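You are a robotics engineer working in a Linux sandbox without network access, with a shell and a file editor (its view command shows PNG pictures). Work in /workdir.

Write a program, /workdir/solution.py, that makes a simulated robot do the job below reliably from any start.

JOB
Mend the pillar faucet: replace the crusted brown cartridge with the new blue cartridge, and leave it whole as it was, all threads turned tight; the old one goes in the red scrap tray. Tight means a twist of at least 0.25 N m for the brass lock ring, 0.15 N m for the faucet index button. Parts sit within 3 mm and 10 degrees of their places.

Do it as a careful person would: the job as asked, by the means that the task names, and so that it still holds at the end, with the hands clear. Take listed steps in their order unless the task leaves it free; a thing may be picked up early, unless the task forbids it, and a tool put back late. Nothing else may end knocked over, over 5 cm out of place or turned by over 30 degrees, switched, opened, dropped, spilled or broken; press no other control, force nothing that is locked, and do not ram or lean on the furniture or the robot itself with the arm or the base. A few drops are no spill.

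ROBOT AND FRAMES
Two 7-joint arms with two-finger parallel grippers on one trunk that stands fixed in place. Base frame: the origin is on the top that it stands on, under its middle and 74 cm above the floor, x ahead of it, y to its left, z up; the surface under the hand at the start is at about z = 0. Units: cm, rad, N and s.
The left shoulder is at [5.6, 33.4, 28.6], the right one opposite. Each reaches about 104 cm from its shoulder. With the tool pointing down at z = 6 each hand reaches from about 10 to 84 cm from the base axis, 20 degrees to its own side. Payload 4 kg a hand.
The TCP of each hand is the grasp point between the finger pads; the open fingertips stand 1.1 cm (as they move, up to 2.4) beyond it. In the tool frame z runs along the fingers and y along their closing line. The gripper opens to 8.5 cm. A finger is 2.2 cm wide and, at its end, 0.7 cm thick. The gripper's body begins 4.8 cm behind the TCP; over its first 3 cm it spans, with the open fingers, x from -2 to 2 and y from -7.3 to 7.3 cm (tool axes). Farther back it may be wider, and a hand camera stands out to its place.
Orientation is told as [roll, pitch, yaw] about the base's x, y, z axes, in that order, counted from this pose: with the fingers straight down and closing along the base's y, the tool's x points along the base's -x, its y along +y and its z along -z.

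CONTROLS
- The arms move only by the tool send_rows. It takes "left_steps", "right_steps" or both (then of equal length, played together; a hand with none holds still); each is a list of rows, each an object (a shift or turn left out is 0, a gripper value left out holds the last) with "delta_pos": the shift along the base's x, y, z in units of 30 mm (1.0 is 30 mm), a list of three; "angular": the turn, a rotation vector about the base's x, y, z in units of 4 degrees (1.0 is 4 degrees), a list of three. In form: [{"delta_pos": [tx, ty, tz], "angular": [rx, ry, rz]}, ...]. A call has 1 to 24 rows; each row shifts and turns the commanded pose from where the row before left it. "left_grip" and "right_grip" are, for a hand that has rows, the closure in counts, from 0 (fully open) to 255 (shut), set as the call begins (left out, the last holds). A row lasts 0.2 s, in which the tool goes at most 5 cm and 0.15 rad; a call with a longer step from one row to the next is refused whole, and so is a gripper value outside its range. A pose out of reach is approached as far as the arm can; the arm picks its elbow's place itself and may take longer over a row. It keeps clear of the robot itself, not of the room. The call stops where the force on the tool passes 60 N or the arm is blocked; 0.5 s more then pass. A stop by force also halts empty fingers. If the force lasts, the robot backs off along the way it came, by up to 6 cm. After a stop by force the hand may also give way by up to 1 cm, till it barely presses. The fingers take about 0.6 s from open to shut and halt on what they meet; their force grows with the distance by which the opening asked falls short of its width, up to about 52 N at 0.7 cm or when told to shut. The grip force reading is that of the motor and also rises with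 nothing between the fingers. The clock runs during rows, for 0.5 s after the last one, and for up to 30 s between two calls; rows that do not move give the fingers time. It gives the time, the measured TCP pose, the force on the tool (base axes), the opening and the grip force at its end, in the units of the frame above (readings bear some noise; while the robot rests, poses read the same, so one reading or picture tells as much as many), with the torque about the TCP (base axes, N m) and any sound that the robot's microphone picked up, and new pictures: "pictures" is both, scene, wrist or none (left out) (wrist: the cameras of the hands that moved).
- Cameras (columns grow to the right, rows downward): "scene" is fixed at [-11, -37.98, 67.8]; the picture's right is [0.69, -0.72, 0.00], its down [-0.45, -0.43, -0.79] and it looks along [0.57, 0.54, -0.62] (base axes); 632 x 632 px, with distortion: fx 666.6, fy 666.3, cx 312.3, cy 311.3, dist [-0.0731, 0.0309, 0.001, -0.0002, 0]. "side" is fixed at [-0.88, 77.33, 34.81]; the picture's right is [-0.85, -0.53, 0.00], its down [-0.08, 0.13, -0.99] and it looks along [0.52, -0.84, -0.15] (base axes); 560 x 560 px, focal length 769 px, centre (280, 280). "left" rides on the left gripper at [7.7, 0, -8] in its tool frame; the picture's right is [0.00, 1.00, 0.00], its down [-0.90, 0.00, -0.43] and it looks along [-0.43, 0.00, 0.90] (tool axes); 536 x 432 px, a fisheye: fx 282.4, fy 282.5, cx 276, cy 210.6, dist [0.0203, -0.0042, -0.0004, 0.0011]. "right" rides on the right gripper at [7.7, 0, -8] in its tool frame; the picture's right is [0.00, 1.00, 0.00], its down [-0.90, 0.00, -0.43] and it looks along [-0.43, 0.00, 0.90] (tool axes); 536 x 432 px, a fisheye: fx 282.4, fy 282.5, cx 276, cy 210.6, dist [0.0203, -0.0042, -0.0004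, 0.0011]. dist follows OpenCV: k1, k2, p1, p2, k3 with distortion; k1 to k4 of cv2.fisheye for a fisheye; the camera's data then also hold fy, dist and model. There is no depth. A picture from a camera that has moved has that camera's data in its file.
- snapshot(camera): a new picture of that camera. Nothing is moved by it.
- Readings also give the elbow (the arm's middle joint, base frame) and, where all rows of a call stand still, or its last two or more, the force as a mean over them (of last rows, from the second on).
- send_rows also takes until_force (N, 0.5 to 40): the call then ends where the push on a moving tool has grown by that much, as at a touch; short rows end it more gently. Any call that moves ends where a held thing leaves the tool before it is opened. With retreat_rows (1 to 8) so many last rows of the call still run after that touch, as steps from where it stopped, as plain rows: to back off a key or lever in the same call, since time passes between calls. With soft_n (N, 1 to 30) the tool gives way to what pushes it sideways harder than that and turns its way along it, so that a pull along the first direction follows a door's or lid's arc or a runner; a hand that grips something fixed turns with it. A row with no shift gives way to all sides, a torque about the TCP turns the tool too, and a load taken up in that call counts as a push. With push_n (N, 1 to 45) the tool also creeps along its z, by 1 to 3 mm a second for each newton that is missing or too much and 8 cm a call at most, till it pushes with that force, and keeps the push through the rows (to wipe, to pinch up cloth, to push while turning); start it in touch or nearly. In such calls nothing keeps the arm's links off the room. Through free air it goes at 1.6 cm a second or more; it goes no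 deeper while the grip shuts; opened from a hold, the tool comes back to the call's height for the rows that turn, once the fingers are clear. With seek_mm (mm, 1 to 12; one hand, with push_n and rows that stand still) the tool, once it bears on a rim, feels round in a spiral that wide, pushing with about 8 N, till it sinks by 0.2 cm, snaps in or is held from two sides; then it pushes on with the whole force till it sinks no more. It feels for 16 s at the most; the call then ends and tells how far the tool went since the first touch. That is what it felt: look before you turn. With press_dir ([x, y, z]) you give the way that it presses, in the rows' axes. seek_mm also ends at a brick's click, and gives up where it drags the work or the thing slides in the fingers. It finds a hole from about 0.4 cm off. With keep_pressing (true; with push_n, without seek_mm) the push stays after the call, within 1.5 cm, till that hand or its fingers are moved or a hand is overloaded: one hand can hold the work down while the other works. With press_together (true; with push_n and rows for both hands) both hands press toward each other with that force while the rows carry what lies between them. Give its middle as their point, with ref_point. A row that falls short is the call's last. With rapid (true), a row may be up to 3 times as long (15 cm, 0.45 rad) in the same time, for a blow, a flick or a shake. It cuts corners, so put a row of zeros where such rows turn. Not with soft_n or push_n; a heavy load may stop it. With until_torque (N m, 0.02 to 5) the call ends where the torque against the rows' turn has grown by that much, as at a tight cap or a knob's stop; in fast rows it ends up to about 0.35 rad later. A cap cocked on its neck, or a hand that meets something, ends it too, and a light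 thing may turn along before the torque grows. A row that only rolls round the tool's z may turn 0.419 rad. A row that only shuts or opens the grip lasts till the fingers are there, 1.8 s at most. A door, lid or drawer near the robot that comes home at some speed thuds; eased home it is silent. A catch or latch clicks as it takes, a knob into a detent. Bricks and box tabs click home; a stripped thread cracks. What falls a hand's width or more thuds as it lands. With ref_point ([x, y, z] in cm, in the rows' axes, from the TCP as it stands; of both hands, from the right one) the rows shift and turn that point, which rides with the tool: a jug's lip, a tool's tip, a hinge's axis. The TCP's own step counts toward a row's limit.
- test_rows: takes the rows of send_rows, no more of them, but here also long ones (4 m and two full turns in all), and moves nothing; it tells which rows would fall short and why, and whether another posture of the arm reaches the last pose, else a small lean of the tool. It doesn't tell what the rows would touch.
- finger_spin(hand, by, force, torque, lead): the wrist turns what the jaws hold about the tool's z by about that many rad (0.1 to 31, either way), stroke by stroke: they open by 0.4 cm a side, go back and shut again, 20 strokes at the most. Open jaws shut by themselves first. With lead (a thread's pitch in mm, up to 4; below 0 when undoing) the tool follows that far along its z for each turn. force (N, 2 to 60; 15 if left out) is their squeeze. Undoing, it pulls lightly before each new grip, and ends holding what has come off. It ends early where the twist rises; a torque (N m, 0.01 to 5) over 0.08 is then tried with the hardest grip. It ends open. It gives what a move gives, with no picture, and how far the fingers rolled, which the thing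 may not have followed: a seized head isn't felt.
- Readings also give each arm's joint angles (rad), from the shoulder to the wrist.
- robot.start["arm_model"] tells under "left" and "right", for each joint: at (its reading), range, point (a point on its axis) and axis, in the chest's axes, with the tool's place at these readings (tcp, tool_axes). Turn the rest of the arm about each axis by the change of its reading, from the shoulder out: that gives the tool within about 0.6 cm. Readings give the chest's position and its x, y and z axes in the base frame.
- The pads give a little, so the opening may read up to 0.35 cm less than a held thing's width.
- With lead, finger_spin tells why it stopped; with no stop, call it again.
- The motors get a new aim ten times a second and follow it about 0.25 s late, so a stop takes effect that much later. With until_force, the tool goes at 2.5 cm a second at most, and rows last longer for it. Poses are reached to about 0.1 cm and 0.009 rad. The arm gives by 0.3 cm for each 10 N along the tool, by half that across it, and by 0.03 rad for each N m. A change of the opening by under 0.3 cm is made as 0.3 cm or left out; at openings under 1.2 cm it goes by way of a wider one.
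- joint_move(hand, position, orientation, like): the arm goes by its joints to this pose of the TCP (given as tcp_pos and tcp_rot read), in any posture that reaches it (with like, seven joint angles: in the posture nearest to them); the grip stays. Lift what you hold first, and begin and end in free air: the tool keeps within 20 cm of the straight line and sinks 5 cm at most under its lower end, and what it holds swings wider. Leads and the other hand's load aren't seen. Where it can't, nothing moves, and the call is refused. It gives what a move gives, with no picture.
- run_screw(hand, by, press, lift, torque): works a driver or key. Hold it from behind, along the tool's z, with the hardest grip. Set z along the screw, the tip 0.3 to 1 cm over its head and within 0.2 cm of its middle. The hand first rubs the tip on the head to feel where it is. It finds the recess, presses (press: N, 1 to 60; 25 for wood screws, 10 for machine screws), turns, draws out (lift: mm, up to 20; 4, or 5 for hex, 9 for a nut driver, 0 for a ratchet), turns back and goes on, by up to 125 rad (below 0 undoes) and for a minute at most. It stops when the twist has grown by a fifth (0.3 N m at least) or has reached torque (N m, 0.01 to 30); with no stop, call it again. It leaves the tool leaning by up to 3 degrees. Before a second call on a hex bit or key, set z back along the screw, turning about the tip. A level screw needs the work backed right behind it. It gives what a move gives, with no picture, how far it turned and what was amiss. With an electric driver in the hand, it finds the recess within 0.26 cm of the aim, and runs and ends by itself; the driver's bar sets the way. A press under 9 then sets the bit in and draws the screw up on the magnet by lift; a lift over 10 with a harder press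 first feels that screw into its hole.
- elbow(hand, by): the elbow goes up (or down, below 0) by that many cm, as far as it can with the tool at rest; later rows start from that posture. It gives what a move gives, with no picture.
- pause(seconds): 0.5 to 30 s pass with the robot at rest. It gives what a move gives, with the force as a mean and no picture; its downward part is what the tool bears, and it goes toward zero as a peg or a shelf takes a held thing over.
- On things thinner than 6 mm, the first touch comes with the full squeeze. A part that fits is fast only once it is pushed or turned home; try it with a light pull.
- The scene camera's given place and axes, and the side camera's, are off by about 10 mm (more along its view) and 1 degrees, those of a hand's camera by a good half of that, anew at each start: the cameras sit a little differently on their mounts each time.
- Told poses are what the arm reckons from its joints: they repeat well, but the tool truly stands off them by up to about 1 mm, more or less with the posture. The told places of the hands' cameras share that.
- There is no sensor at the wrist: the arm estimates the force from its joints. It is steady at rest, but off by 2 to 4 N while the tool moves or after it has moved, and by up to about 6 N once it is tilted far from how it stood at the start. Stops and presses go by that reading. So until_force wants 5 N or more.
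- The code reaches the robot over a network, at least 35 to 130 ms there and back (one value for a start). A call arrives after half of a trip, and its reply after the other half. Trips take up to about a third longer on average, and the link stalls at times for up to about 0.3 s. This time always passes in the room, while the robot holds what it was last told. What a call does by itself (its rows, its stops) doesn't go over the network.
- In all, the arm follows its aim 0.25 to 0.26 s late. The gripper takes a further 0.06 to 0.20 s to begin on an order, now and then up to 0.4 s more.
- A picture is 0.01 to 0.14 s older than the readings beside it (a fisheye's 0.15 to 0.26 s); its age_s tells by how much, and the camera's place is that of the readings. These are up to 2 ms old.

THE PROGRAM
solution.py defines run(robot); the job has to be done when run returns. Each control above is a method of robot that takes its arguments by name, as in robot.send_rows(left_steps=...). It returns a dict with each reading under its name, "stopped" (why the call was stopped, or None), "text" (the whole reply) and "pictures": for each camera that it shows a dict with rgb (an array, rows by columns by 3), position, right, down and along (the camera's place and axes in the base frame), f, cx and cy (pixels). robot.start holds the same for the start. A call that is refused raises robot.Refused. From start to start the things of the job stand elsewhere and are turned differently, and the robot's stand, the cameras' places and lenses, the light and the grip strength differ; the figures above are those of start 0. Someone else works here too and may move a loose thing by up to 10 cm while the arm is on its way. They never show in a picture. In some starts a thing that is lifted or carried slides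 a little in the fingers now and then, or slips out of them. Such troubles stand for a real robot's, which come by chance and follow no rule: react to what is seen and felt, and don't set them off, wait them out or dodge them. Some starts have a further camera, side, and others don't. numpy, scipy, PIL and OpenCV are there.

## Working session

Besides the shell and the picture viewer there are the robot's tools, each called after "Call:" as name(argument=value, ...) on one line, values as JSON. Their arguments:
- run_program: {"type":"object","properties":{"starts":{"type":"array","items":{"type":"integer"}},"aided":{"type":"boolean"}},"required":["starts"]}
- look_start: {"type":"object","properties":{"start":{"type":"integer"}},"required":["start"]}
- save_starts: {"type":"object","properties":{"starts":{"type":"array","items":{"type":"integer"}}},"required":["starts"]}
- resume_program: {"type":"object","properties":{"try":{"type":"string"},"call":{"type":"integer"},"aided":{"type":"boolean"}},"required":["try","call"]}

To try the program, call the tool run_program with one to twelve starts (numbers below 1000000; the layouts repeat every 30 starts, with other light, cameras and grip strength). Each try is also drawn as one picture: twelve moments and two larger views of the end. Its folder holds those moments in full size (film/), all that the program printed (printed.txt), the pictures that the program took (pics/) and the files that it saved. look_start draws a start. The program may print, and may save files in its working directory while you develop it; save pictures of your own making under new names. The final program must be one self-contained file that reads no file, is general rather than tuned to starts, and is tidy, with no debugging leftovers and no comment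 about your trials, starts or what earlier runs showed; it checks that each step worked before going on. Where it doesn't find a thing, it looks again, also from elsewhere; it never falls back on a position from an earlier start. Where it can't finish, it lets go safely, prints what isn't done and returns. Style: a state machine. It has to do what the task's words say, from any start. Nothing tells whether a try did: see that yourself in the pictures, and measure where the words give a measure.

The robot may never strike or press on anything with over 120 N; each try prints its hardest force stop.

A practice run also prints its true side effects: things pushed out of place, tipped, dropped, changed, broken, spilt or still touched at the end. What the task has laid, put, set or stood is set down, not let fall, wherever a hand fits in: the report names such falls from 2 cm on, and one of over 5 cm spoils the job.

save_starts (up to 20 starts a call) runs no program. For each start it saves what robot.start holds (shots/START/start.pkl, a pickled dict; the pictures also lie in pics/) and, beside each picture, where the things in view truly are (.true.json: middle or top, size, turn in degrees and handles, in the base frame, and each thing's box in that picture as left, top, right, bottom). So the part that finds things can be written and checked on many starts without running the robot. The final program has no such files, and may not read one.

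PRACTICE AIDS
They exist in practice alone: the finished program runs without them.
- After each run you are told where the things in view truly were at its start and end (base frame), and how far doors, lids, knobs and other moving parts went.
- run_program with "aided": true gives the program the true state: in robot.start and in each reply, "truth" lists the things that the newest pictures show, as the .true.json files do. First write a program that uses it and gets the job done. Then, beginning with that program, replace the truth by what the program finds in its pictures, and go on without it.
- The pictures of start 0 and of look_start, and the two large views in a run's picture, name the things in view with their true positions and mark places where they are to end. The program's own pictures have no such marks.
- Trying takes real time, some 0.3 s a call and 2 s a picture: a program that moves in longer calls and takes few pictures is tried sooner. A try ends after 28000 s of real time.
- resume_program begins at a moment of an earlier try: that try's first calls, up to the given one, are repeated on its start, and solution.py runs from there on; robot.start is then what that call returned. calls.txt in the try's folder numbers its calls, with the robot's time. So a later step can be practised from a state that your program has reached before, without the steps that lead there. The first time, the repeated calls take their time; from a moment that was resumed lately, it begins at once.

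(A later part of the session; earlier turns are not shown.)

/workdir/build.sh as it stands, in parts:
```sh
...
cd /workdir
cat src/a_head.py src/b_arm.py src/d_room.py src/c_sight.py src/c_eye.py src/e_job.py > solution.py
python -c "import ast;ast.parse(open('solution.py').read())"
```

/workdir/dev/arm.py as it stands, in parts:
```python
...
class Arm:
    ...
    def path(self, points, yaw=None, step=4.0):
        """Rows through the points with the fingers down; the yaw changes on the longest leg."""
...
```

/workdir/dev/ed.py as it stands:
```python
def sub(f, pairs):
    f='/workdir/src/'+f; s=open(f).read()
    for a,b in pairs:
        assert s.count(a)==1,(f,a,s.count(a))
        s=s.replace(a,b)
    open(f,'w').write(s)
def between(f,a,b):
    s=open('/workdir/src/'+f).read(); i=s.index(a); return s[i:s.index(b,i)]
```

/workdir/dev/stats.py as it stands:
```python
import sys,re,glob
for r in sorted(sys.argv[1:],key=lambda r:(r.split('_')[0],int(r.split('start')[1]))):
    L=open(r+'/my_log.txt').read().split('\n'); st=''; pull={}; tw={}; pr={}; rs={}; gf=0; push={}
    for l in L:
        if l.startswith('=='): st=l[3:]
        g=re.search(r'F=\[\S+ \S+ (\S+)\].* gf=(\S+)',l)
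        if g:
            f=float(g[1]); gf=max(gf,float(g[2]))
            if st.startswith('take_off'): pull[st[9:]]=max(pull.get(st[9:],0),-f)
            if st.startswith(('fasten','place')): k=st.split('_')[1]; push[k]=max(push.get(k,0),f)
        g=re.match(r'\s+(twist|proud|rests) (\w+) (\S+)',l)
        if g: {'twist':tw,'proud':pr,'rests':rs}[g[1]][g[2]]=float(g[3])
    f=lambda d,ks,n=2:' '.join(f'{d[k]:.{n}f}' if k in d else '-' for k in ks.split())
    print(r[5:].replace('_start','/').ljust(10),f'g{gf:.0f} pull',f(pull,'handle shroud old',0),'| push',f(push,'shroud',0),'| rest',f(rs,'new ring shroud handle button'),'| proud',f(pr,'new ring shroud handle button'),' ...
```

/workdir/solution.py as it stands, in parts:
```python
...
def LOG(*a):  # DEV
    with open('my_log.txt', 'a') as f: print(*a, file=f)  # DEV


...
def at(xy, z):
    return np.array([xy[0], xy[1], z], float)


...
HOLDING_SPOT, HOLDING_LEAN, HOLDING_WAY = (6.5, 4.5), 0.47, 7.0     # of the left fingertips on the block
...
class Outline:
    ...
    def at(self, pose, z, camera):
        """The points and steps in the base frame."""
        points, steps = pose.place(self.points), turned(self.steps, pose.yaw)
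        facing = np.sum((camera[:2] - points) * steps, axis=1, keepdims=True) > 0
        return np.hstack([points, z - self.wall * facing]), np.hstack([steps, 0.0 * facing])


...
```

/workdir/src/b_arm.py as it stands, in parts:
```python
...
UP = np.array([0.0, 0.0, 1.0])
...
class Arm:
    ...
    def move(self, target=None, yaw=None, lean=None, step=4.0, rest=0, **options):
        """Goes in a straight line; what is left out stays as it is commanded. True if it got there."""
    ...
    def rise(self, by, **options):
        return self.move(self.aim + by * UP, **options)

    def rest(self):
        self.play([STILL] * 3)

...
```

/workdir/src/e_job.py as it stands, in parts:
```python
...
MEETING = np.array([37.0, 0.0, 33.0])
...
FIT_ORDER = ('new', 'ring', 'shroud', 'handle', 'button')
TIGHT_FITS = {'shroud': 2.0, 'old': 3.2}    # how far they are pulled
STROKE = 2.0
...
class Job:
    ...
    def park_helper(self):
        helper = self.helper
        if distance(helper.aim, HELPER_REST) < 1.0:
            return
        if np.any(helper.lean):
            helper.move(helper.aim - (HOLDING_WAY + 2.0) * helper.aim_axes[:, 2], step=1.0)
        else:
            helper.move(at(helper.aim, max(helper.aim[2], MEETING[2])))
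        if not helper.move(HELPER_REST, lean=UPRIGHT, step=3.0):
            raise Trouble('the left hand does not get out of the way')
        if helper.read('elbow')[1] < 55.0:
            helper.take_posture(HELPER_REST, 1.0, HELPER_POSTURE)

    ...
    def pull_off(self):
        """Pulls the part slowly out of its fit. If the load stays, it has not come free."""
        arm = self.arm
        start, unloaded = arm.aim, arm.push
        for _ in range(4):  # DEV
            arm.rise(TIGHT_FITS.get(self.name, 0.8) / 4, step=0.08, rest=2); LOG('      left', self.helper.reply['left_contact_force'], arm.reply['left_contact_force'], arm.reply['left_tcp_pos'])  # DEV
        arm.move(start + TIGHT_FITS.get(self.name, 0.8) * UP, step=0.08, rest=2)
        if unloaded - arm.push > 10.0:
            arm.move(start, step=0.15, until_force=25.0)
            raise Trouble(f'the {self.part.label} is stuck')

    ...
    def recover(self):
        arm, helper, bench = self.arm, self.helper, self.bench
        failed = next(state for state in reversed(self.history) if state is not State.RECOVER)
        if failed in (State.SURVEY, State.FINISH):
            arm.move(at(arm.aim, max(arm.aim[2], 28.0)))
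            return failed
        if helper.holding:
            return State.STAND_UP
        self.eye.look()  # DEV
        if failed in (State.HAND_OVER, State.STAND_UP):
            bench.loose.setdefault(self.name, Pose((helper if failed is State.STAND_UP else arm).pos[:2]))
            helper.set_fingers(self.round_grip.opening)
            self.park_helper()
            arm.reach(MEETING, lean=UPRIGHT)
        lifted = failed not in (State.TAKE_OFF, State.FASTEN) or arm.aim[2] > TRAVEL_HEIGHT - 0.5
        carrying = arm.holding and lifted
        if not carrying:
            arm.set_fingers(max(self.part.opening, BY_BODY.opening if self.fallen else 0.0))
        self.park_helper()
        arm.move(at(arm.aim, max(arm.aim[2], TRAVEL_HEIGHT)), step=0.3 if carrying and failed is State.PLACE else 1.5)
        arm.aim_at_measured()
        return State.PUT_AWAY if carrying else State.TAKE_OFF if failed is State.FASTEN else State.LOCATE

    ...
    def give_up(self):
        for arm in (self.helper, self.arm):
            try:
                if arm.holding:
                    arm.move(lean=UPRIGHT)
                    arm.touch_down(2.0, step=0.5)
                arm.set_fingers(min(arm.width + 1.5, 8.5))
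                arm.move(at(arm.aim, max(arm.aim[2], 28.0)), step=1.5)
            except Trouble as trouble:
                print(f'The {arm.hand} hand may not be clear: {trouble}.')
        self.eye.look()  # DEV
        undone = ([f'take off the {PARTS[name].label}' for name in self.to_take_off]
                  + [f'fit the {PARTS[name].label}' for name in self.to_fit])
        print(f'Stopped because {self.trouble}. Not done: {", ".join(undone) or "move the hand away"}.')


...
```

Call:
run_program(starts=[84,88,68,63,60,50,49,73], aided=true)

```text
start 84: the program ran to its end; ended at 433 s after 221 calls; force stops 0; side effects: none; picture: runs/035_start84/film.png
truly, at the start (base frame, cm): pillar faucet on its stone block middle [31.8, 9.5, 5.4], turned -101.0 degrees; new blue cartridge middle [20.2, 14.6, 4.8], turned -133.0 degrees; cross handle middle [31.4, 7.6, 12.8], turned -101.0 degrees; faucet bell shroud middle [31.4, 7.6, 10.3], turned -101.0 degrees; faucet index button middle [31.4, 7.6, 14.4], turned -101.0 degrees; red scrap tray top [26.3, -6.6, 1.2], turned -96.0 degrees; red scrap tray middle [26.3, -6.6, 2.0], turned -96.0 degrees; grey work board middle [31.6, 10.0, 0.4], turned -96.0 degrees; faucet leaflet middle [60.6, 8.4, 13.3], turned -89.0 degrees; left sliding door middle [80.0, 17.0, 29.5], slid to 51.9 (shut 0.0, open 51.9)
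truly, at the end (base frame, cm): pillar faucet on its stone block middle [31.9, 9.6, 5.4], turned -101.0 degrees; new blue cartridge middle [20.3, 14.6, 4.8], turned -133.0 degrees; cross handle middle [33.5, 24.5, 1.7], turned -105.0 degrees; brass lock ring middle [38.7, -11.3, 1.7], turned -67.0 degrees; faucet bell shroud middle [24.6, 24.5, 2.3], turned -116.0 degrees; faucet index button middle [39.5, -3.4, 1.5], turned -45.0 degrees; crusted brown cartridge middle [26.3, -6.4, 5.2], turned -116.0 degrees; red scrap tray top [26.3, -6.5, 1.2], turned -96.0 degrees; red scrap tray middle [26.3, -6.5, 2.0], turned -96.0 degrees; grey work board middle [31.6, 10.0, 0.4], turned -96.0 degrees; faucet leaflet middle [60.6, 8.4, 13.3], turned -89.0 degrees
truly, parts that move: left sliding door slides from 0 (shut) to 519 (open) mm: 519 at the start, 519 to 519 on the way, 519 at the end

start 88: the program ran to its end; ended at 429 s after 217 calls; force stops 0; side effects: none; picture: runs/035_start88/film.png
truly, at the start (base frame, cm): pillar faucet on its stone block middle [35.3, 4.0, 5.4], turned -91.0 degrees; new blue cartridge middle [22.8, 19.1, 4.8], turned -111.0 degrees; cross handle middle [35.3, 2.0, 12.8], turned -91.0 degrees; faucet bell shroud middle [35.3, 2.0, 10.3], turned -91.0 degrees; faucet index button middle [35.3, 2.0, 14.4], turned -91.0 degrees; red scrap tray top [31.2, -14.4, 1.2], turned -89.0 degrees; red scrap tray middle [31.2, -14.4, 2.0], turned -89.0 degrees; faucet leaflet middle [60.7, 2.3, 13.3], turned -87.0 degrees; grey work board middle [34.4, 2.6, 0.4], turned -89.0 degrees; left sliding door middle [80.0, 12.0, 29.5], slid to 51.9 (shut 0.0, open 51.9)
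truly, at the end (base frame, cm): pillar faucet on its stone block middle [35.5, 4.0, 5.4], turned -91.0 degrees; new blue cartridge middle [22.9, 19.1, 4.8], turned -111.0 degrees; cross handle middle [35.5, 19.2, 1.7], turned -105.0 degrees; brass lock ring middle [44.4, -18.7, 1.7], turned -54.0 degrees; faucet bell shroud middle [43.1, -10.6, 2.3], turned -107.0 degrees; faucet index button middle [24.6, 7.1, 1.5], turned -66.0 degrees; crusted brown cartridge middle [31.2, -14.4, 5.2], turned -106.0 degrees; red scrap tray top [31.3, -14.5, 1.2], turned -89.0 degrees; red scrap tray middle [31.3, -14.5, 2.0], turned -89.0 degrees; grey work board middle [34.5, 2.6, 0.4], turned -89.0 degrees; faucet leaflet middle [60.7, 2.3, 13.3], turned -87.0 degrees; purple work board middle [22.4, -5.0, -20.3], turned -90.0 degrees; carousel divider middle [30.7, -39.5, -18.2], turned -90.0 degrees; carousel divider middle [34.3, -39.5, -18.2], turned -90.0 degrees; carousel divider middle [27.1, -39.5, -18.2], turned -90.0 degrees; carousel mirror middle [17.9, -38.0, -17.3], turned -90.0 degrees
truly, parts that move: left sliding door slides from 0 (shut) to 519 (open) mm: 519 at the start, 519 to 519 on the way, 519 at the end

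start 68: the program ran to its end; ended at 430 s after 219 calls; force stops 0; side effects: none; picture: runs/035_start68/film.png
truly, at the start (base frame, cm): pillar faucet on its stone block middle [31.2, 15.7, 5.4], turned -111.0 degrees; new blue cartridge middle [16.3, 22.9, 4.8], turned -153.0 degrees; cross handle middle [30.4, 13.8, 12.8], turned -111.0 degrees; faucet bell shroud middle [30.4, 13.8, 10.3], turned -111.0 degrees; faucet index button middle [30.4, 13.8, 14.4], turned -111.0 degrees; red scrap tray top [25.4, -2.2, 1.2], turned -89.0 degrees; faucet leaflet middle [54.5, 12.2, 13.3], turned -88.0 degrees; red scrap tray middle [25.4, -2.2, 2.0], turned -89.0 degrees; grey work board middle [28.7, 14.9, 0.4], turned -89.0 degrees; left sliding door middle [75.0, 17.0, 29.5], slid to 51.9 (shut 0.0, open 51.9)
truly, at the end (base frame, cm): pillar faucet on its stone block middle [31.2, 15.7, 5.4], turned -111.0 degrees; new blue cartridge middle [16.4, 22.9, 4.8], turned -153.0 degrees; cross handle middle [23.3, 29.5, 1.7], turned -134.0 degrees; brass lock ring middle [19.2, 13.5, 1.7], turned -81.0 degrees; faucet bell shroud middle [38.1, -3.5, 2.3], turned -97.0 degrees; faucet index button middle [38.0, 4.4, 1.5], turned -55.0 degrees; crusted brown cartridge middle [25.1, -1.9, 5.2], turned -127.0 degrees; red scrap tray top [25.5, -2.1, 1.2], turned -89.0 degrees; red scrap tray middle [25.5, -2.1, 2.0], turned -89.0 degrees; grey work board middle [28.8, 14.9, 0.4], turned -89.0 degrees; faucet leaflet middle [54.5, 12.2, 13.3], turned -88.0 degrees
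truly, parts that move: left sliding door slides from 0 (shut) to 519 (open) mm: 519 at the start, 519 to 519 on the way, 519 at the end

start 63: the program ran to its end; ended at 408 s after 221 calls; force stops 0; side effects: none; picture: runs/035_start63/film.png
truly, at the start (base frame, cm): pillar faucet on its stone block middle [32.9, 11.3, 5.4], turned -115.0 degrees; new blue cartridge middle [23.4, 26.8, 4.8], turned 47.0 degrees; cross handle middle [32.0, 9.5, 12.8], turned -115.0 degrees; faucet bell shroud middle [32.0, 9.5, 10.3], turned -115.0 degrees; faucet index button middle [32.0, 9.5, 14.4], turned -115.0 degrees; red scrap tray top [26.5, -4.9, 1.2], turned -95.0 degrees; red scrap tray middle [26.5, -4.9, 2.0], turned -95.0 degrees; faucet leaflet middle [61.2, 15.4, 13.3], turned -88.0 degrees; grey work board middle [31.5, 11.8, 0.4], turned -95.0 degrees; left sliding door middle [80.0, 17.0, 29.5], slid to 51.9 (shut 0.0, open 51.9)
truly, at the end (base frame, cm): pillar faucet on its stone block middle [32.8, 11.2, 5.4], turned -115.0 degrees; new blue cartridge middle [23.3, 26.8, 4.8], turned 47.0 degrees; cross handle middle [39.7, -1.6, 1.7], turned -45.0 degrees; brass lock ring middle [35.9, 24.9, 1.7], turned -147.0 degrees; faucet bell shroud middle [38.9, -11.6, 2.3], turned -131.0 degrees; faucet index button middle [23.0, 15.8, 1.5], turned -94.0 degrees; crusted brown cartridge middle [26.4, -5.0, 5.2], turned -131.0 degrees; red scrap tray top [26.5, -4.9, 1.2], turned -95.0 degrees; red scrap tray middle [26.5, -4.9, 2.0], turned -95.0 degrees; grey work board middle [31.5, 11.7, 0.4], turned -95.0 degrees; faucet leaflet middle [61.2, 15.4, 13.3], turned -88.0 degrees
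truly, parts that move: left sliding door slides from 0 (shut) to 519 (open) mm: 519 at the start, 519 to 519 on the way, 519 at the end

start 60: the program ran to its end; ended at 409 s after 217 calls; force stops 0; side effects: none; picture: runs/035_start60/film.png
truly, at the start (base frame, cm): pillar faucet on its stone block middle [38.1, 8.5, 5.4], turned -96.0 degrees; new blue cartridge middle [26.8, 4.0, 4.8], turned -164.0 degrees; cross handle middle [37.9, 6.5, 12.8], turned -96.0 degrees; faucet bell shroud middle [37.9, 6.5, 10.3], turned -96.0 degrees; faucet index button middle [37.9, 6.5, 14.4], turned -96.0 degrees; red scrap tray top [30.6, -9.4, 1.2], turned -90.0 degrees; red scrap tray middle [30.6, -9.4, 2.0], turned -90.0 degrees; grey work board middle [34.2, 7.6, 0.4], turned -90.0 degrees; faucet leaflet middle [61.1, 4.4, 13.3], turned -92.0 degrees; left sliding door middle [80.0, 7.0, 29.5], slid to 51.9 (shut 0.0, open 51.9)
truly, at the end (base frame, cm): pillar faucet on its stone block middle [38.2, 8.4, 5.4], turned -96.0 degrees; new blue cartridge middle [26.9, 3.9, 4.8], turned -164.0 degrees; cross handle middle [25.8, 15.1, 1.7], turned -75.0 degrees; brass lock ring middle [30.0, 23.0, 1.7], turned -28.0 degrees; faucet bell shroud middle [37.9, 22.8, 2.3], turned -141.0 degrees; faucet index button middle [42.4, -5.3, 1.5], turned -151.0 degrees; crusted brown cartridge middle [30.4, -9.4, 5.2], turned -111.0 degrees; red scrap tray top [30.7, -9.5, 1.2], turned -90.0 degrees; red scrap tray middle [30.7, -9.5, 2.0], turned -90.0 degrees; grey work board middle [34.3, 7.5, 0.4], turned -90.0 degrees; faucet leaflet middle [61.1, 4.4, 13.3], turned -92.0 degrees
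truly, parts that move: left sliding door slides from 0 (shut) to 519 (open) mm: 519 at the start, 519 to 519 on the way, 519 at the end

start 50: the program ran to its end; ended at 410 s after 217 calls; force stops 0; side effects: none; picture: runs/035_start50/film.png
truly, at the start (base frame, cm): pillar faucet on its stone block middle [28.1, 9.8, 5.4], turned -68.0 degrees; new blue cartridge middle [16.3, 10.2, 4.8], turned -96.0 degrees; cross handle middle [28.8, 7.9, 12.8], turned -68.0 degrees; faucet bell shroud middle [28.8, 7.9, 10.3], turned -68.0 degrees; faucet index button middle [28.8, 7.9, 14.4], turned -68.0 degrees; red scrap tray top [25.1, -7.8, 1.2], turned -86.0 degrees; faucet leaflet middle [55.0, 20.7, 13.3], turned -91.0 degrees; left sliding door middle [75.0, 22.0, 29.5], slid to 51.9 (shut 0.0, open 51.9); red scrap tray middle [25.1, -7.8, 2.0], turned -86.0 degrees; grey work board middle [27.3, 9.4, 0.4], turned -86.0 degrees
truly, at the end (base frame, cm): pillar faucet on its stone block middle [28.1, 9.7, 5.4], turned -68.0 degrees; new blue cartridge middle [16.3, 10.2, 4.8], turned -96.0 degrees; cross handle middle [23.5, 23.8, 1.7], turned -105.0 degrees; brass lock ring middle [37.1, -9.3, 1.7], turned -39.0 degrees; faucet bell shroud middle [34.5, 24.6, 2.3], turned -54.0 degrees; faucet index button middle [35.6, -2.4, 1.5], turned -14.0 degrees; crusted brown cartridge middle [25.1, -7.8, 5.2], turned -83.0 degrees; red scrap tray top [25.1, -7.8, 1.2], turned -86.0 degrees; red scrap tray middle [25.1, -7.8, 2.0], turned -86.0 degrees; grey work board middle [27.3, 9.4, 0.4], turned -86.0 degrees; faucet leaflet middle [55.0, 20.7, 13.3], turned -91.0 degrees
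truly, parts that move: left sliding door slides from 0 (shut) to 519 (open) mm: 519 at the start, 519 to 519 on the way, 519 at the end

start 49: the program ran to its end; ended at 420 s after 225 calls; force stops 0; side effects: none; picture: runs/035_start49/film.png
truly, at the start (base frame, cm): pillar faucet on its stone block middle [23.2, 8.8, 5.4], turned -89.0 degrees; new blue cartridge middle [31.2, 30.3, 4.8], turned 24.0 degrees; cross handle middle [23.2, 6.8, 12.8], turned -89.0 degrees; faucet bell shroud middle [23.2, 6.8, 10.3], turned -89.0 degrees; faucet index button middle [23.2, 6.8, 14.4], turned -89.0 degrees; red scrap tray top [23.5, -8.4, 1.2], turned -94.0 degrees; faucet leaflet middle [55.9, 6.9, 13.3], turned -91.0 degrees; red scrap tray middle [23.5, -8.4, 2.0], turned -94.0 degrees; grey work board middle [28.1, 8.3, 0.4], turned -94.0 degrees; left sliding door middle [75.0, 12.0, 29.5], slid to 51.9 (shut 0.0, open 51.9)
truly, at the end (base frame, cm): pillar faucet on its stone block middle [23.2, 8.9, 5.4], turned -89.0 degrees; new blue cartridge middle [31.2, 30.3, 4.8], turned 24.0 degrees; cross handle middle [36.1, -0.7, 1.7], turned -45.0 degrees; brass lock ring middle [23.6, 23.2, 1.7], turned -99.0 degrees; faucet bell shroud middle [35.0, 15.5, 2.3], turned -106.0 degrees; faucet index button middle [34.6, 7.6, 1.5], turned -116.0 degrees; crusted brown cartridge middle [23.5, -8.3, 5.2], turned -105.0 degrees; red scrap tray top [23.5, -8.3, 1.2], turned -94.0 degrees; red scrap tray middle [23.5, -8.3, 2.0], turned -94.0 degrees; grey work board middle [28.1, 8.4, 0.4], turned -94.0 degrees; faucet leaflet middle [55.9, 6.9, 13.3], turned -91.0 degrees
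truly, parts that move: left sliding door slides from 0 (shut) to 519 (open) mm: 519 at the start, 519 to 519 on the way, 519 at the end

start 73: the program ran to its end; ended at 430 s after 215 calls; force stops 0; side effects: none; picture: runs/035_start73/film.png
truly, at the start (base frame, cm): pillar faucet on its stone block middle [18.9, -0.8, 5.4], turned -83.0 degrees; new blue cartridge middle [16.7, 12.0, 4.8], turned 38.0 degrees; cross handle middle [19.1, -2.7, 12.8], turned -83.0 degrees; faucet bell shroud middle [19.1, -2.7, 10.3], turned -83.0 degrees; faucet index button middle [19.1, -2.7, 14.4], turned -83.0 degrees; red scrap tray top [21.0, -17.7, 1.2], turned -87.0 degrees; left sliding door middle [70.0, 2.0, 29.5], slid to 51.9 (shut 0.0, open 51.9); faucet leaflet middle [51.1, -9.3, 13.3], turned -91.0 degrees; red scrap tray middle [21.0, -17.7, 2.0], turned -87.0 degrees
truly, at the end (base frame, cm): pillar faucet on its stone block middle [18.9, -0.8, 5.4], turned -83.0 degrees; new blue cartridge middle [16.7, 12.0, 4.8], turned 38.0 degrees; cross handle middle [32.6, -7.4, 1.7], turned -45.0 degrees; brass lock ring middle [26.1, 15.2, 1.7], turned -68.0 degrees; faucet bell shroud middle [30.8, 7.4, 2.3], turned 167.0 degrees; faucet index button middle [30.1, 0.4, 1.5], turned -65.0 degrees; crusted brown cartridge middle [22.4, -16.1, 5.2], turned -101.0 degrees; red scrap tray top [21.1, -17.7, 1.2], turned -87.0 degrees; red scrap tray middle [21.1, -17.7, 2.0], turned -87.0 degrees; grey work board middle [23.7, -0.6, 0.4], turned -87.0 degrees; faucet leaflet middle [51.1, -9.3, 13.3], turned -91.0 degrees
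truly, parts that move: left sliding door slides from 0 (shut) to 519 (open) mm: 519 at the start, 519 to 519 on the way, 519 at the end
```

```bash
cd /workdir; grep -l "leant\|out of reach\|!!" runs/035_*/my_log.txt; grep -h "     |" runs/035_*/my_log.txt | sed 's/[0-9.]\+/N/g' | cut -c1-110 | sort | uniq -c | sort -rn | head; for s in 84 88 68; do awk '/== take_off_old/{f=1} f' runs/035_start$s/my_log.txt | grep -A16 -m1 "hold " | grep -v "|" | cut -c1-150; done; python dev/stats.py runs/035_* | cut -c1-40
```

```text
     40      | stopped in row N (right hand): the force on the tool changed by as much as was asked; the commanded pos
     16      | stopped in row N (left hand): the force on the tool changed by as much as was asked; the commanded pose
      8      | heard: pop
   hold [ 5.6 -4.1] 0.45
[373.8] l n=22 d=[0.0 0.0 0.0] w=3.07 o=0.0: p=[36.07 60.09 35.98] rot=[0.0 0.0 -2.211] F=[1.6 -1.4 0.6] Tz=-0.1 w=0.0 gf=38.0 j7=-0.49 e=[7 47 68]
[376.5] l elbow: p=[36.06 60.1 35.97] rot=[-0.002 0.002 -2.211] F=[1.2 -0.9 1.9] Tz=-0.05 w=0.0 gf=38.5 j7=-0.202 e=[12 40 70]
[380.7] l n=17 d=[3.05 -44.3 -23.32] w=0.00 o=None: p=[39.06 15.62 12.71] rot=[-0.003 -0.475 -2.215] F=[1.4 -0.6 -0.2] Tz=-0.21 w=0.0 gf=38.0 j7=-0.93
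[384.1] l n=14 d=[-1.9 -2.54 -6.24] w=-0.00 o=None: p=[37.13 13.12 6.41] rot=[-0.003 -0.475 -2.215] F=[1.2 -1.4 -0.2] Tz=-0.34 w=0.0 gf=38.4 j7=-0.909
[386.1] l n=10 d=[0.0 0.0 -2.0] w=-0.00 o=None: p=[37.1 13.14 5.59] rot=[-0.003 -0.473 -2.215] F=[0.6 -0.4 1.7] Tz=-0.2 w=0.0 gf=38.3 j7=-0.901 e=[34 
[388.3] l n=8 d=[0.0 0.0 -0.8] w=-0.00 o=None: p=[37.11 13.13 5.57] rot=[-0.002 -0.475 -2.215] F=[-2.0 1.0 21.2] Tz=-0.17 w=0.0 gf=38.1 j7=-0.895 e=[3
[389.6] r n=3 d=[0.0 0.0 0.0] w=0.00 o=None: p=[31.58 7.66 12.92] rot=[-0.003 0.0 -0.248] F=[0.4 0.9 0.6] Tz=0.07 w=4.0 gf=0.1 j7=1.794 e=[21 -14 63]
   look 19
[390.9] r n=1 d=[0.0 0.0 0.0] w=0.00 o=0.0: p=[31.57 7.63 12.93] rot=[-0.005 0.0 -0.248] F=[0.2 0.2 0.6] Tz=0.09 w=2.08 gf=47.3 j7=1.794 e=[21 -14 63]
[393.9] r n=12 d=[0.0 0.0 0.8] w=-0.00 o=None: p=[31.54 7.61 13.16] rot=[-0.007 0.0 -0.248] F=[0.9 0.2 -15.7] Tz=0.03 w=2.08 gf=47.8 j7=1.791 e=[21 -1
      left [-2.0, 1.0, 21.2] [-1.8, 0.8, 21.3] [37.12, 13.12, 5.58]
[397.0] r n=12 d=[0.0 0.0 0.8] w=-0.00 o=None: p=[31.55 7.61 13.87] rot=[-0.006 0.003 -0.248] F=[-2.0 1.7 -15.8] Tz=-0.04 w=2.08 gf=47.9 j7=1.798 e=[2
      left [-2.0, 1.0, 21.2] [-1.7, 0.6, 21.3] [37.12, 13.12, 5.58]
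[400.0] r n=12 d=[0.0 0.0 0.8] w=-0.00 o=None: p=[31.55 7.63 14.97] rot=[-0.004 0.0 -0.248] F=[-1.3 0.1 -10.4] Tz=-0.15 w=2.08 gf=47.4 j7=1.796 e=[20 
      left [-2.0, 1.0, 21.2] [-1.6, 0.5, 21.2] [37.13, 13.12, 5.58]
   hold [ 5.6 -4.1] 0.45
[367.1] l n=24 d=[0.0 0.0 0.0] w=3.25 o=0.0: p=[36.02 59.98 36.06] rot=[0.002 0.0 -2.037] F=[1.2 -1.5 -0.6] Tz=0.0 w=0.0 gf=39.5 j7=-0.651 e=[7 47 68]
[368.4] l elbow: p=[36.01 59.97 36.04] rot=[0.0 0.0 -2.04] F=[2.2 -2.9 -1.0] Tz=-0.09 w=0.0 gf=39.6 j7=-0.572 e=[9 45 69]
[373.0] l n=19 d=[5.49 -48.61 -23.39] w=-0.00 o=None: p=[41.51 11.31 12.67] rot=[0.004 -0.468 -2.037] F=[0.5 -1.0 2.4] Tz=0.03 w=0.0 gf=39.6 j7=-1.48 
[375.1] l elbow: p=[41.48 11.36 12.65] rot=[0.002 -0.469 -2.039] F=[-0.5 -1.2 2.1] Tz=0.03 w=0.0 gf=39.2 j7=-1.005 e=[29 32 64]
[378.6] l n=14 d=[-1.4 -2.83 -6.25] w=-0.00 o=None: p=[40.09 8.54 6.31] rot=[0.002 -0.469 -2.039] F=[-0.2 -2.1 4.0] Tz=0.03 w=0.0 gf=39.4 j7=-0.96 e=[
[380.6] l n=10 d=[0.0 0.0 -2.0] w=-0.00 o=None: p=[40.14 8.59 5.54] rot=[0.002 -0.468 -2.039] F=[-0.4 -1.3 2.6] Tz=0.16 w=0.0 gf=38.9 j7=-0.948 e=[33 
[382.8] l n=8 d=[0.0 0.0 -0.8] w=-0.00 o=None: p=[40.15 8.58 5.53] rot=[0.004 -0.47 -2.04] F=[-3.3 0.8 20.8] Tz=0.21 w=0.0 gf=39.2 j7=-0.944 e=[33 30 
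[384.1] r n=3 d=[0.0 0.0 0.0] w=0.00 o=None: p=[35.45 2.04 12.91] rot=[0.005 0.0 -0.248] F=[-0.6 -1.2 2.3] Tz=0.18 w=4.05 gf=0.0 j7=1.848 e=[24 -19 64
   look 19
[385.4] r n=1 d=[0.0 0.0 0.0] w=0.00 o=0.0: p=[35.44 2.0 12.92] rot=[0.003 0.0 -0.248] F=[-0.7 -1.9 2.3] Tz=0.32 w=2.05 gf=48.9 j7=1.848 e=[24 -19 64]
[388.5] r n=12 d=[0.0 0.0 0.8] w=0.00 o=None: p=[35.41 1.96 13.1] rot=[0.002 0.0 -0.25] F=[-0.1 -1.5 -14.4] Tz=0.17 w=2.05 gf=49.4 j7=1.848 e=[24 -19 
      left [-3.3, 0.8, 20.8] [-3.2, 0.5, 20.8] [40.16, 8.57, 5.53]
[391.5] r n=12 d=[0.0 0.0 0.8] w=0.00 o=None: p=[35.39 2.01 14.44] rot=[0.0 0.0 -0.248] F=[1.3 -2.1 -15.5] Tz=-0.05 w=2.05 gf=48.4 j7=1.852 e=[23 -20 
      left [-3.3, 0.8, 20.8] [-3.2, 0.5, 21.0] [40.17, 8.56, 5.53]
[394.5] r n=12 d=[0.0 0.0 0.8] w=0.00 o=None: p=[35.46 2.01 15.8] rot=[0.005 0.0 -0.248] F=[-0.2 0.7 1.4] Tz=0.18 w=2.05 gf=49.0 j7=1.861 e=[23 -20 65
   hold [5.5 4.5] 0.0
[368.9] l n=24 d=[0.0 0.0 0.0] w=3.32 o=0.0: p=[35.97 59.93 35.99] rot=[-0.002 -0.002 -1.96] F=[0.9 0.2 -0.1] Tz=-0.04 w=0.0 gf=28.8 j7=-0.716 e=[8 47
[370.1] l elbow: p=[35.98 59.92 35.98] rot=[0.0 -0.002 -1.963] F=[2.1 0.5 -0.2] Tz=-0.1 w=0.0 gf=29.6 j7=-0.637 e=[9 44 69]
[373.9] l n=15 d=[-5.92 -35.25 -23.33] w=-0.00 o=None: p=[30.16 24.65 12.61] rot=[-0.005 -0.467 -1.963] F=[0.8 1.7 -1.0] Tz=-0.04 w=0.0 gf=29.6 j7=-1.
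[376.3] l elbow: p=[30.17 24.68 12.61] rot=[-0.004 -0.467 -1.962] F=[1.4 2.3 1.2] Tz=-0.18 w=0.0 gf=29.6 j7=-0.602 e=[21 36 68]
[379.6] l n=14 d=[-1.32 -2.94 -6.21] w=-0.00 o=None: p=[28.9 21.76 6.44] rot=[-0.005 -0.469 -1.963] F=[-1.8 0.1 0.0] Tz=0.11 w=0.0 gf=29.8 j7=-0.466 e
[381.6] l n=10 d=[0.0 0.0 -2.0] w=0.00 o=None: p=[28.88 21.77 5.62] rot=[-0.005 -0.467 -1.962] F=[-2.2 0.5 0.3] Tz=0.08 w=0.0 gf=29.2 j7=-0.44 e=[28 3
[383.8] l n=8 d=[0.0 0.0 -0.8] w=0.00 o=None: p=[28.87 21.77 5.61] rot=[0.0 -0.471 -1.965] F=[-2.8 0.6 24.5] Tz=0.11 w=0.0 gf=27.1 j7=-0.429 e=[28 38 
[385.0] r n=3 d=[0.0 0.0 0.0] w=0.00 o=None: p=[30.54 13.92 12.96] rot=[0.0 -0.002 -0.248] F=[-0.5 -0.1 -0.8] Tz=-0.02 w=4.0 gf=0.1 j7=1.7 e=[21 -11 6
   look 19
[386.3] r n=1 d=[0.0 0.0 0.0] w=0.00 o=0.0: p=[30.53 13.9 12.96] rot=[0.0 -0.002 -0.248] F=[-0.3 -0.4 -0.8] Tz=-0.15 w=2.08 gf=36.7 j7=1.7 e=[21 -11 6
[389.3] r n=12 d=[0.0 0.0 0.8] w=0.00 o=None: p=[30.53 13.87 13.11] rot=[-0.002 0.0 -0.248] F=[-0.7 0.9 -16.3] Tz=-0.04 w=2.08 gf=36.8 j7=1.702 e=[21 
      left [-2.8, 0.6, 24.5] [-2.6, 0.5, 24.3] [28.87, 21.77, 5.61]
[393.1] r n=12 d=[0.0 0.0 0.8] w=0.00 o=None: p=[30.59 13.89 14.56] rot=[-0.004 0.0 -0.248] F=[-1.9 -0.7 -17.3] Tz=-0.08 w=2.08 gf=37.1 j7=1.703 e=[21
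      left [-2.8, 0.6, 24.5] [-2.5, 0.5, 24.5] [28.87, 21.77, 5.61]
[396.1] r n=12 d=[0.0 0.0 0.8] w=0.00 o=None: p=[30.61 13.97 15.9] rot=[0.0 -0.002 -0.248] F=[-1.3 -0.1 -0.2] Tz=-0.11 w=2.08 gf=37.2 j7=1.705 e=[21 -
035/49     g46 pull 2 14 14 | push - | r
035/50     g44 pull 3 2 16 | push - | re
035/60     g42 pull 1 8 7 | push - | res
035/63     g50 pull 2 12 10 | push - | r
035/68     g38 pull 3 12 17 | push - | r
035/73     g39 pull 1 14 11 | push - | r
035/84     g48 pull 0 1 16 | push - | re
035/88     g50 pull 1 1 16 | push - | re
```

```bash
cd /workdir && python - <<'E'
import sys; sys.path.insert(0,'dev')
from ed import *
sub('e_job.py',[
("""        for _ in range(4):  # DEV
            arm.rise(TIGHT_FITS.get(self.name, 0.8) / 4, step=0.08, rest=2); LOG('      left', self.helper.reply['left_contact_force'], arm.reply['left_contact_force'], arm.reply['left_tcp_pos'])  # DEV
        arm.move(start + TIGHT_FITS.get(self.name, 0.8) * UP, step=0.08, rest=2)
""","""        arm.rise(TIGHT_FITS.get(self.name, 0.8), step=0.1, rest=2)
"""),
("'old': 3.2}","'old': 3.8}"),
("""        if np.any(helper.lean):
            helper.move(helper.aim - (HOLDING_WAY + 2.0) * helper.aim_axes[:, 2], step=1.0)
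        else:
            helper.move(at(helper.aim, max(helper.aim[2], MEETING[2])))
""","""        helper.withdraw()
"""),
("""            arm.move(at(arm.aim, max(arm.aim[2], 28.0)))
            return failed""","""            arm.withdraw()
            return failed"""),
("""                arm.move(at(arm.aim, max(arm.aim[2], 28.0)), step=1.5)
""","""                arm.withdraw()
"""),
])
sub('b_arm.py',[
("""    def rest(self):
""","""    def withdraw(self):
        \"\"\"Backs out along the fingers; an upright hand goes up to where it is over everything.\"\"\"
        way = 9.0 if np.any(self.lean) else max(30.0 - self.aim[2], 0.0)
        self.move(self.aim - way * self.aim_axes[:, 2], step=1.5)

    def rest(self):
"""),
])
E
./build.sh; cp -r src dev/src_036; grep -n "def move" -A14 src/b_arm.py | head -5; grep -n "withdraw" solution.py
```

```text
150:    def move(self, target=None, yaw=None, lean=None, step=4.0, rest=0, **options):
151-        """Goes in a straight line; what is left out stays as it is commanded. True if it got there."""
152-        target = self.aim if target is None else np.asarray(target, float)
153-        yaw = self.yaw if yaw is None else yaw
154-        lean = self.lean if lean is None else lean
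273:    def withdraw(self):
1027:        helper.withdraw()
1320:            arm.withdraw()
1451:                arm.withdraw()
```

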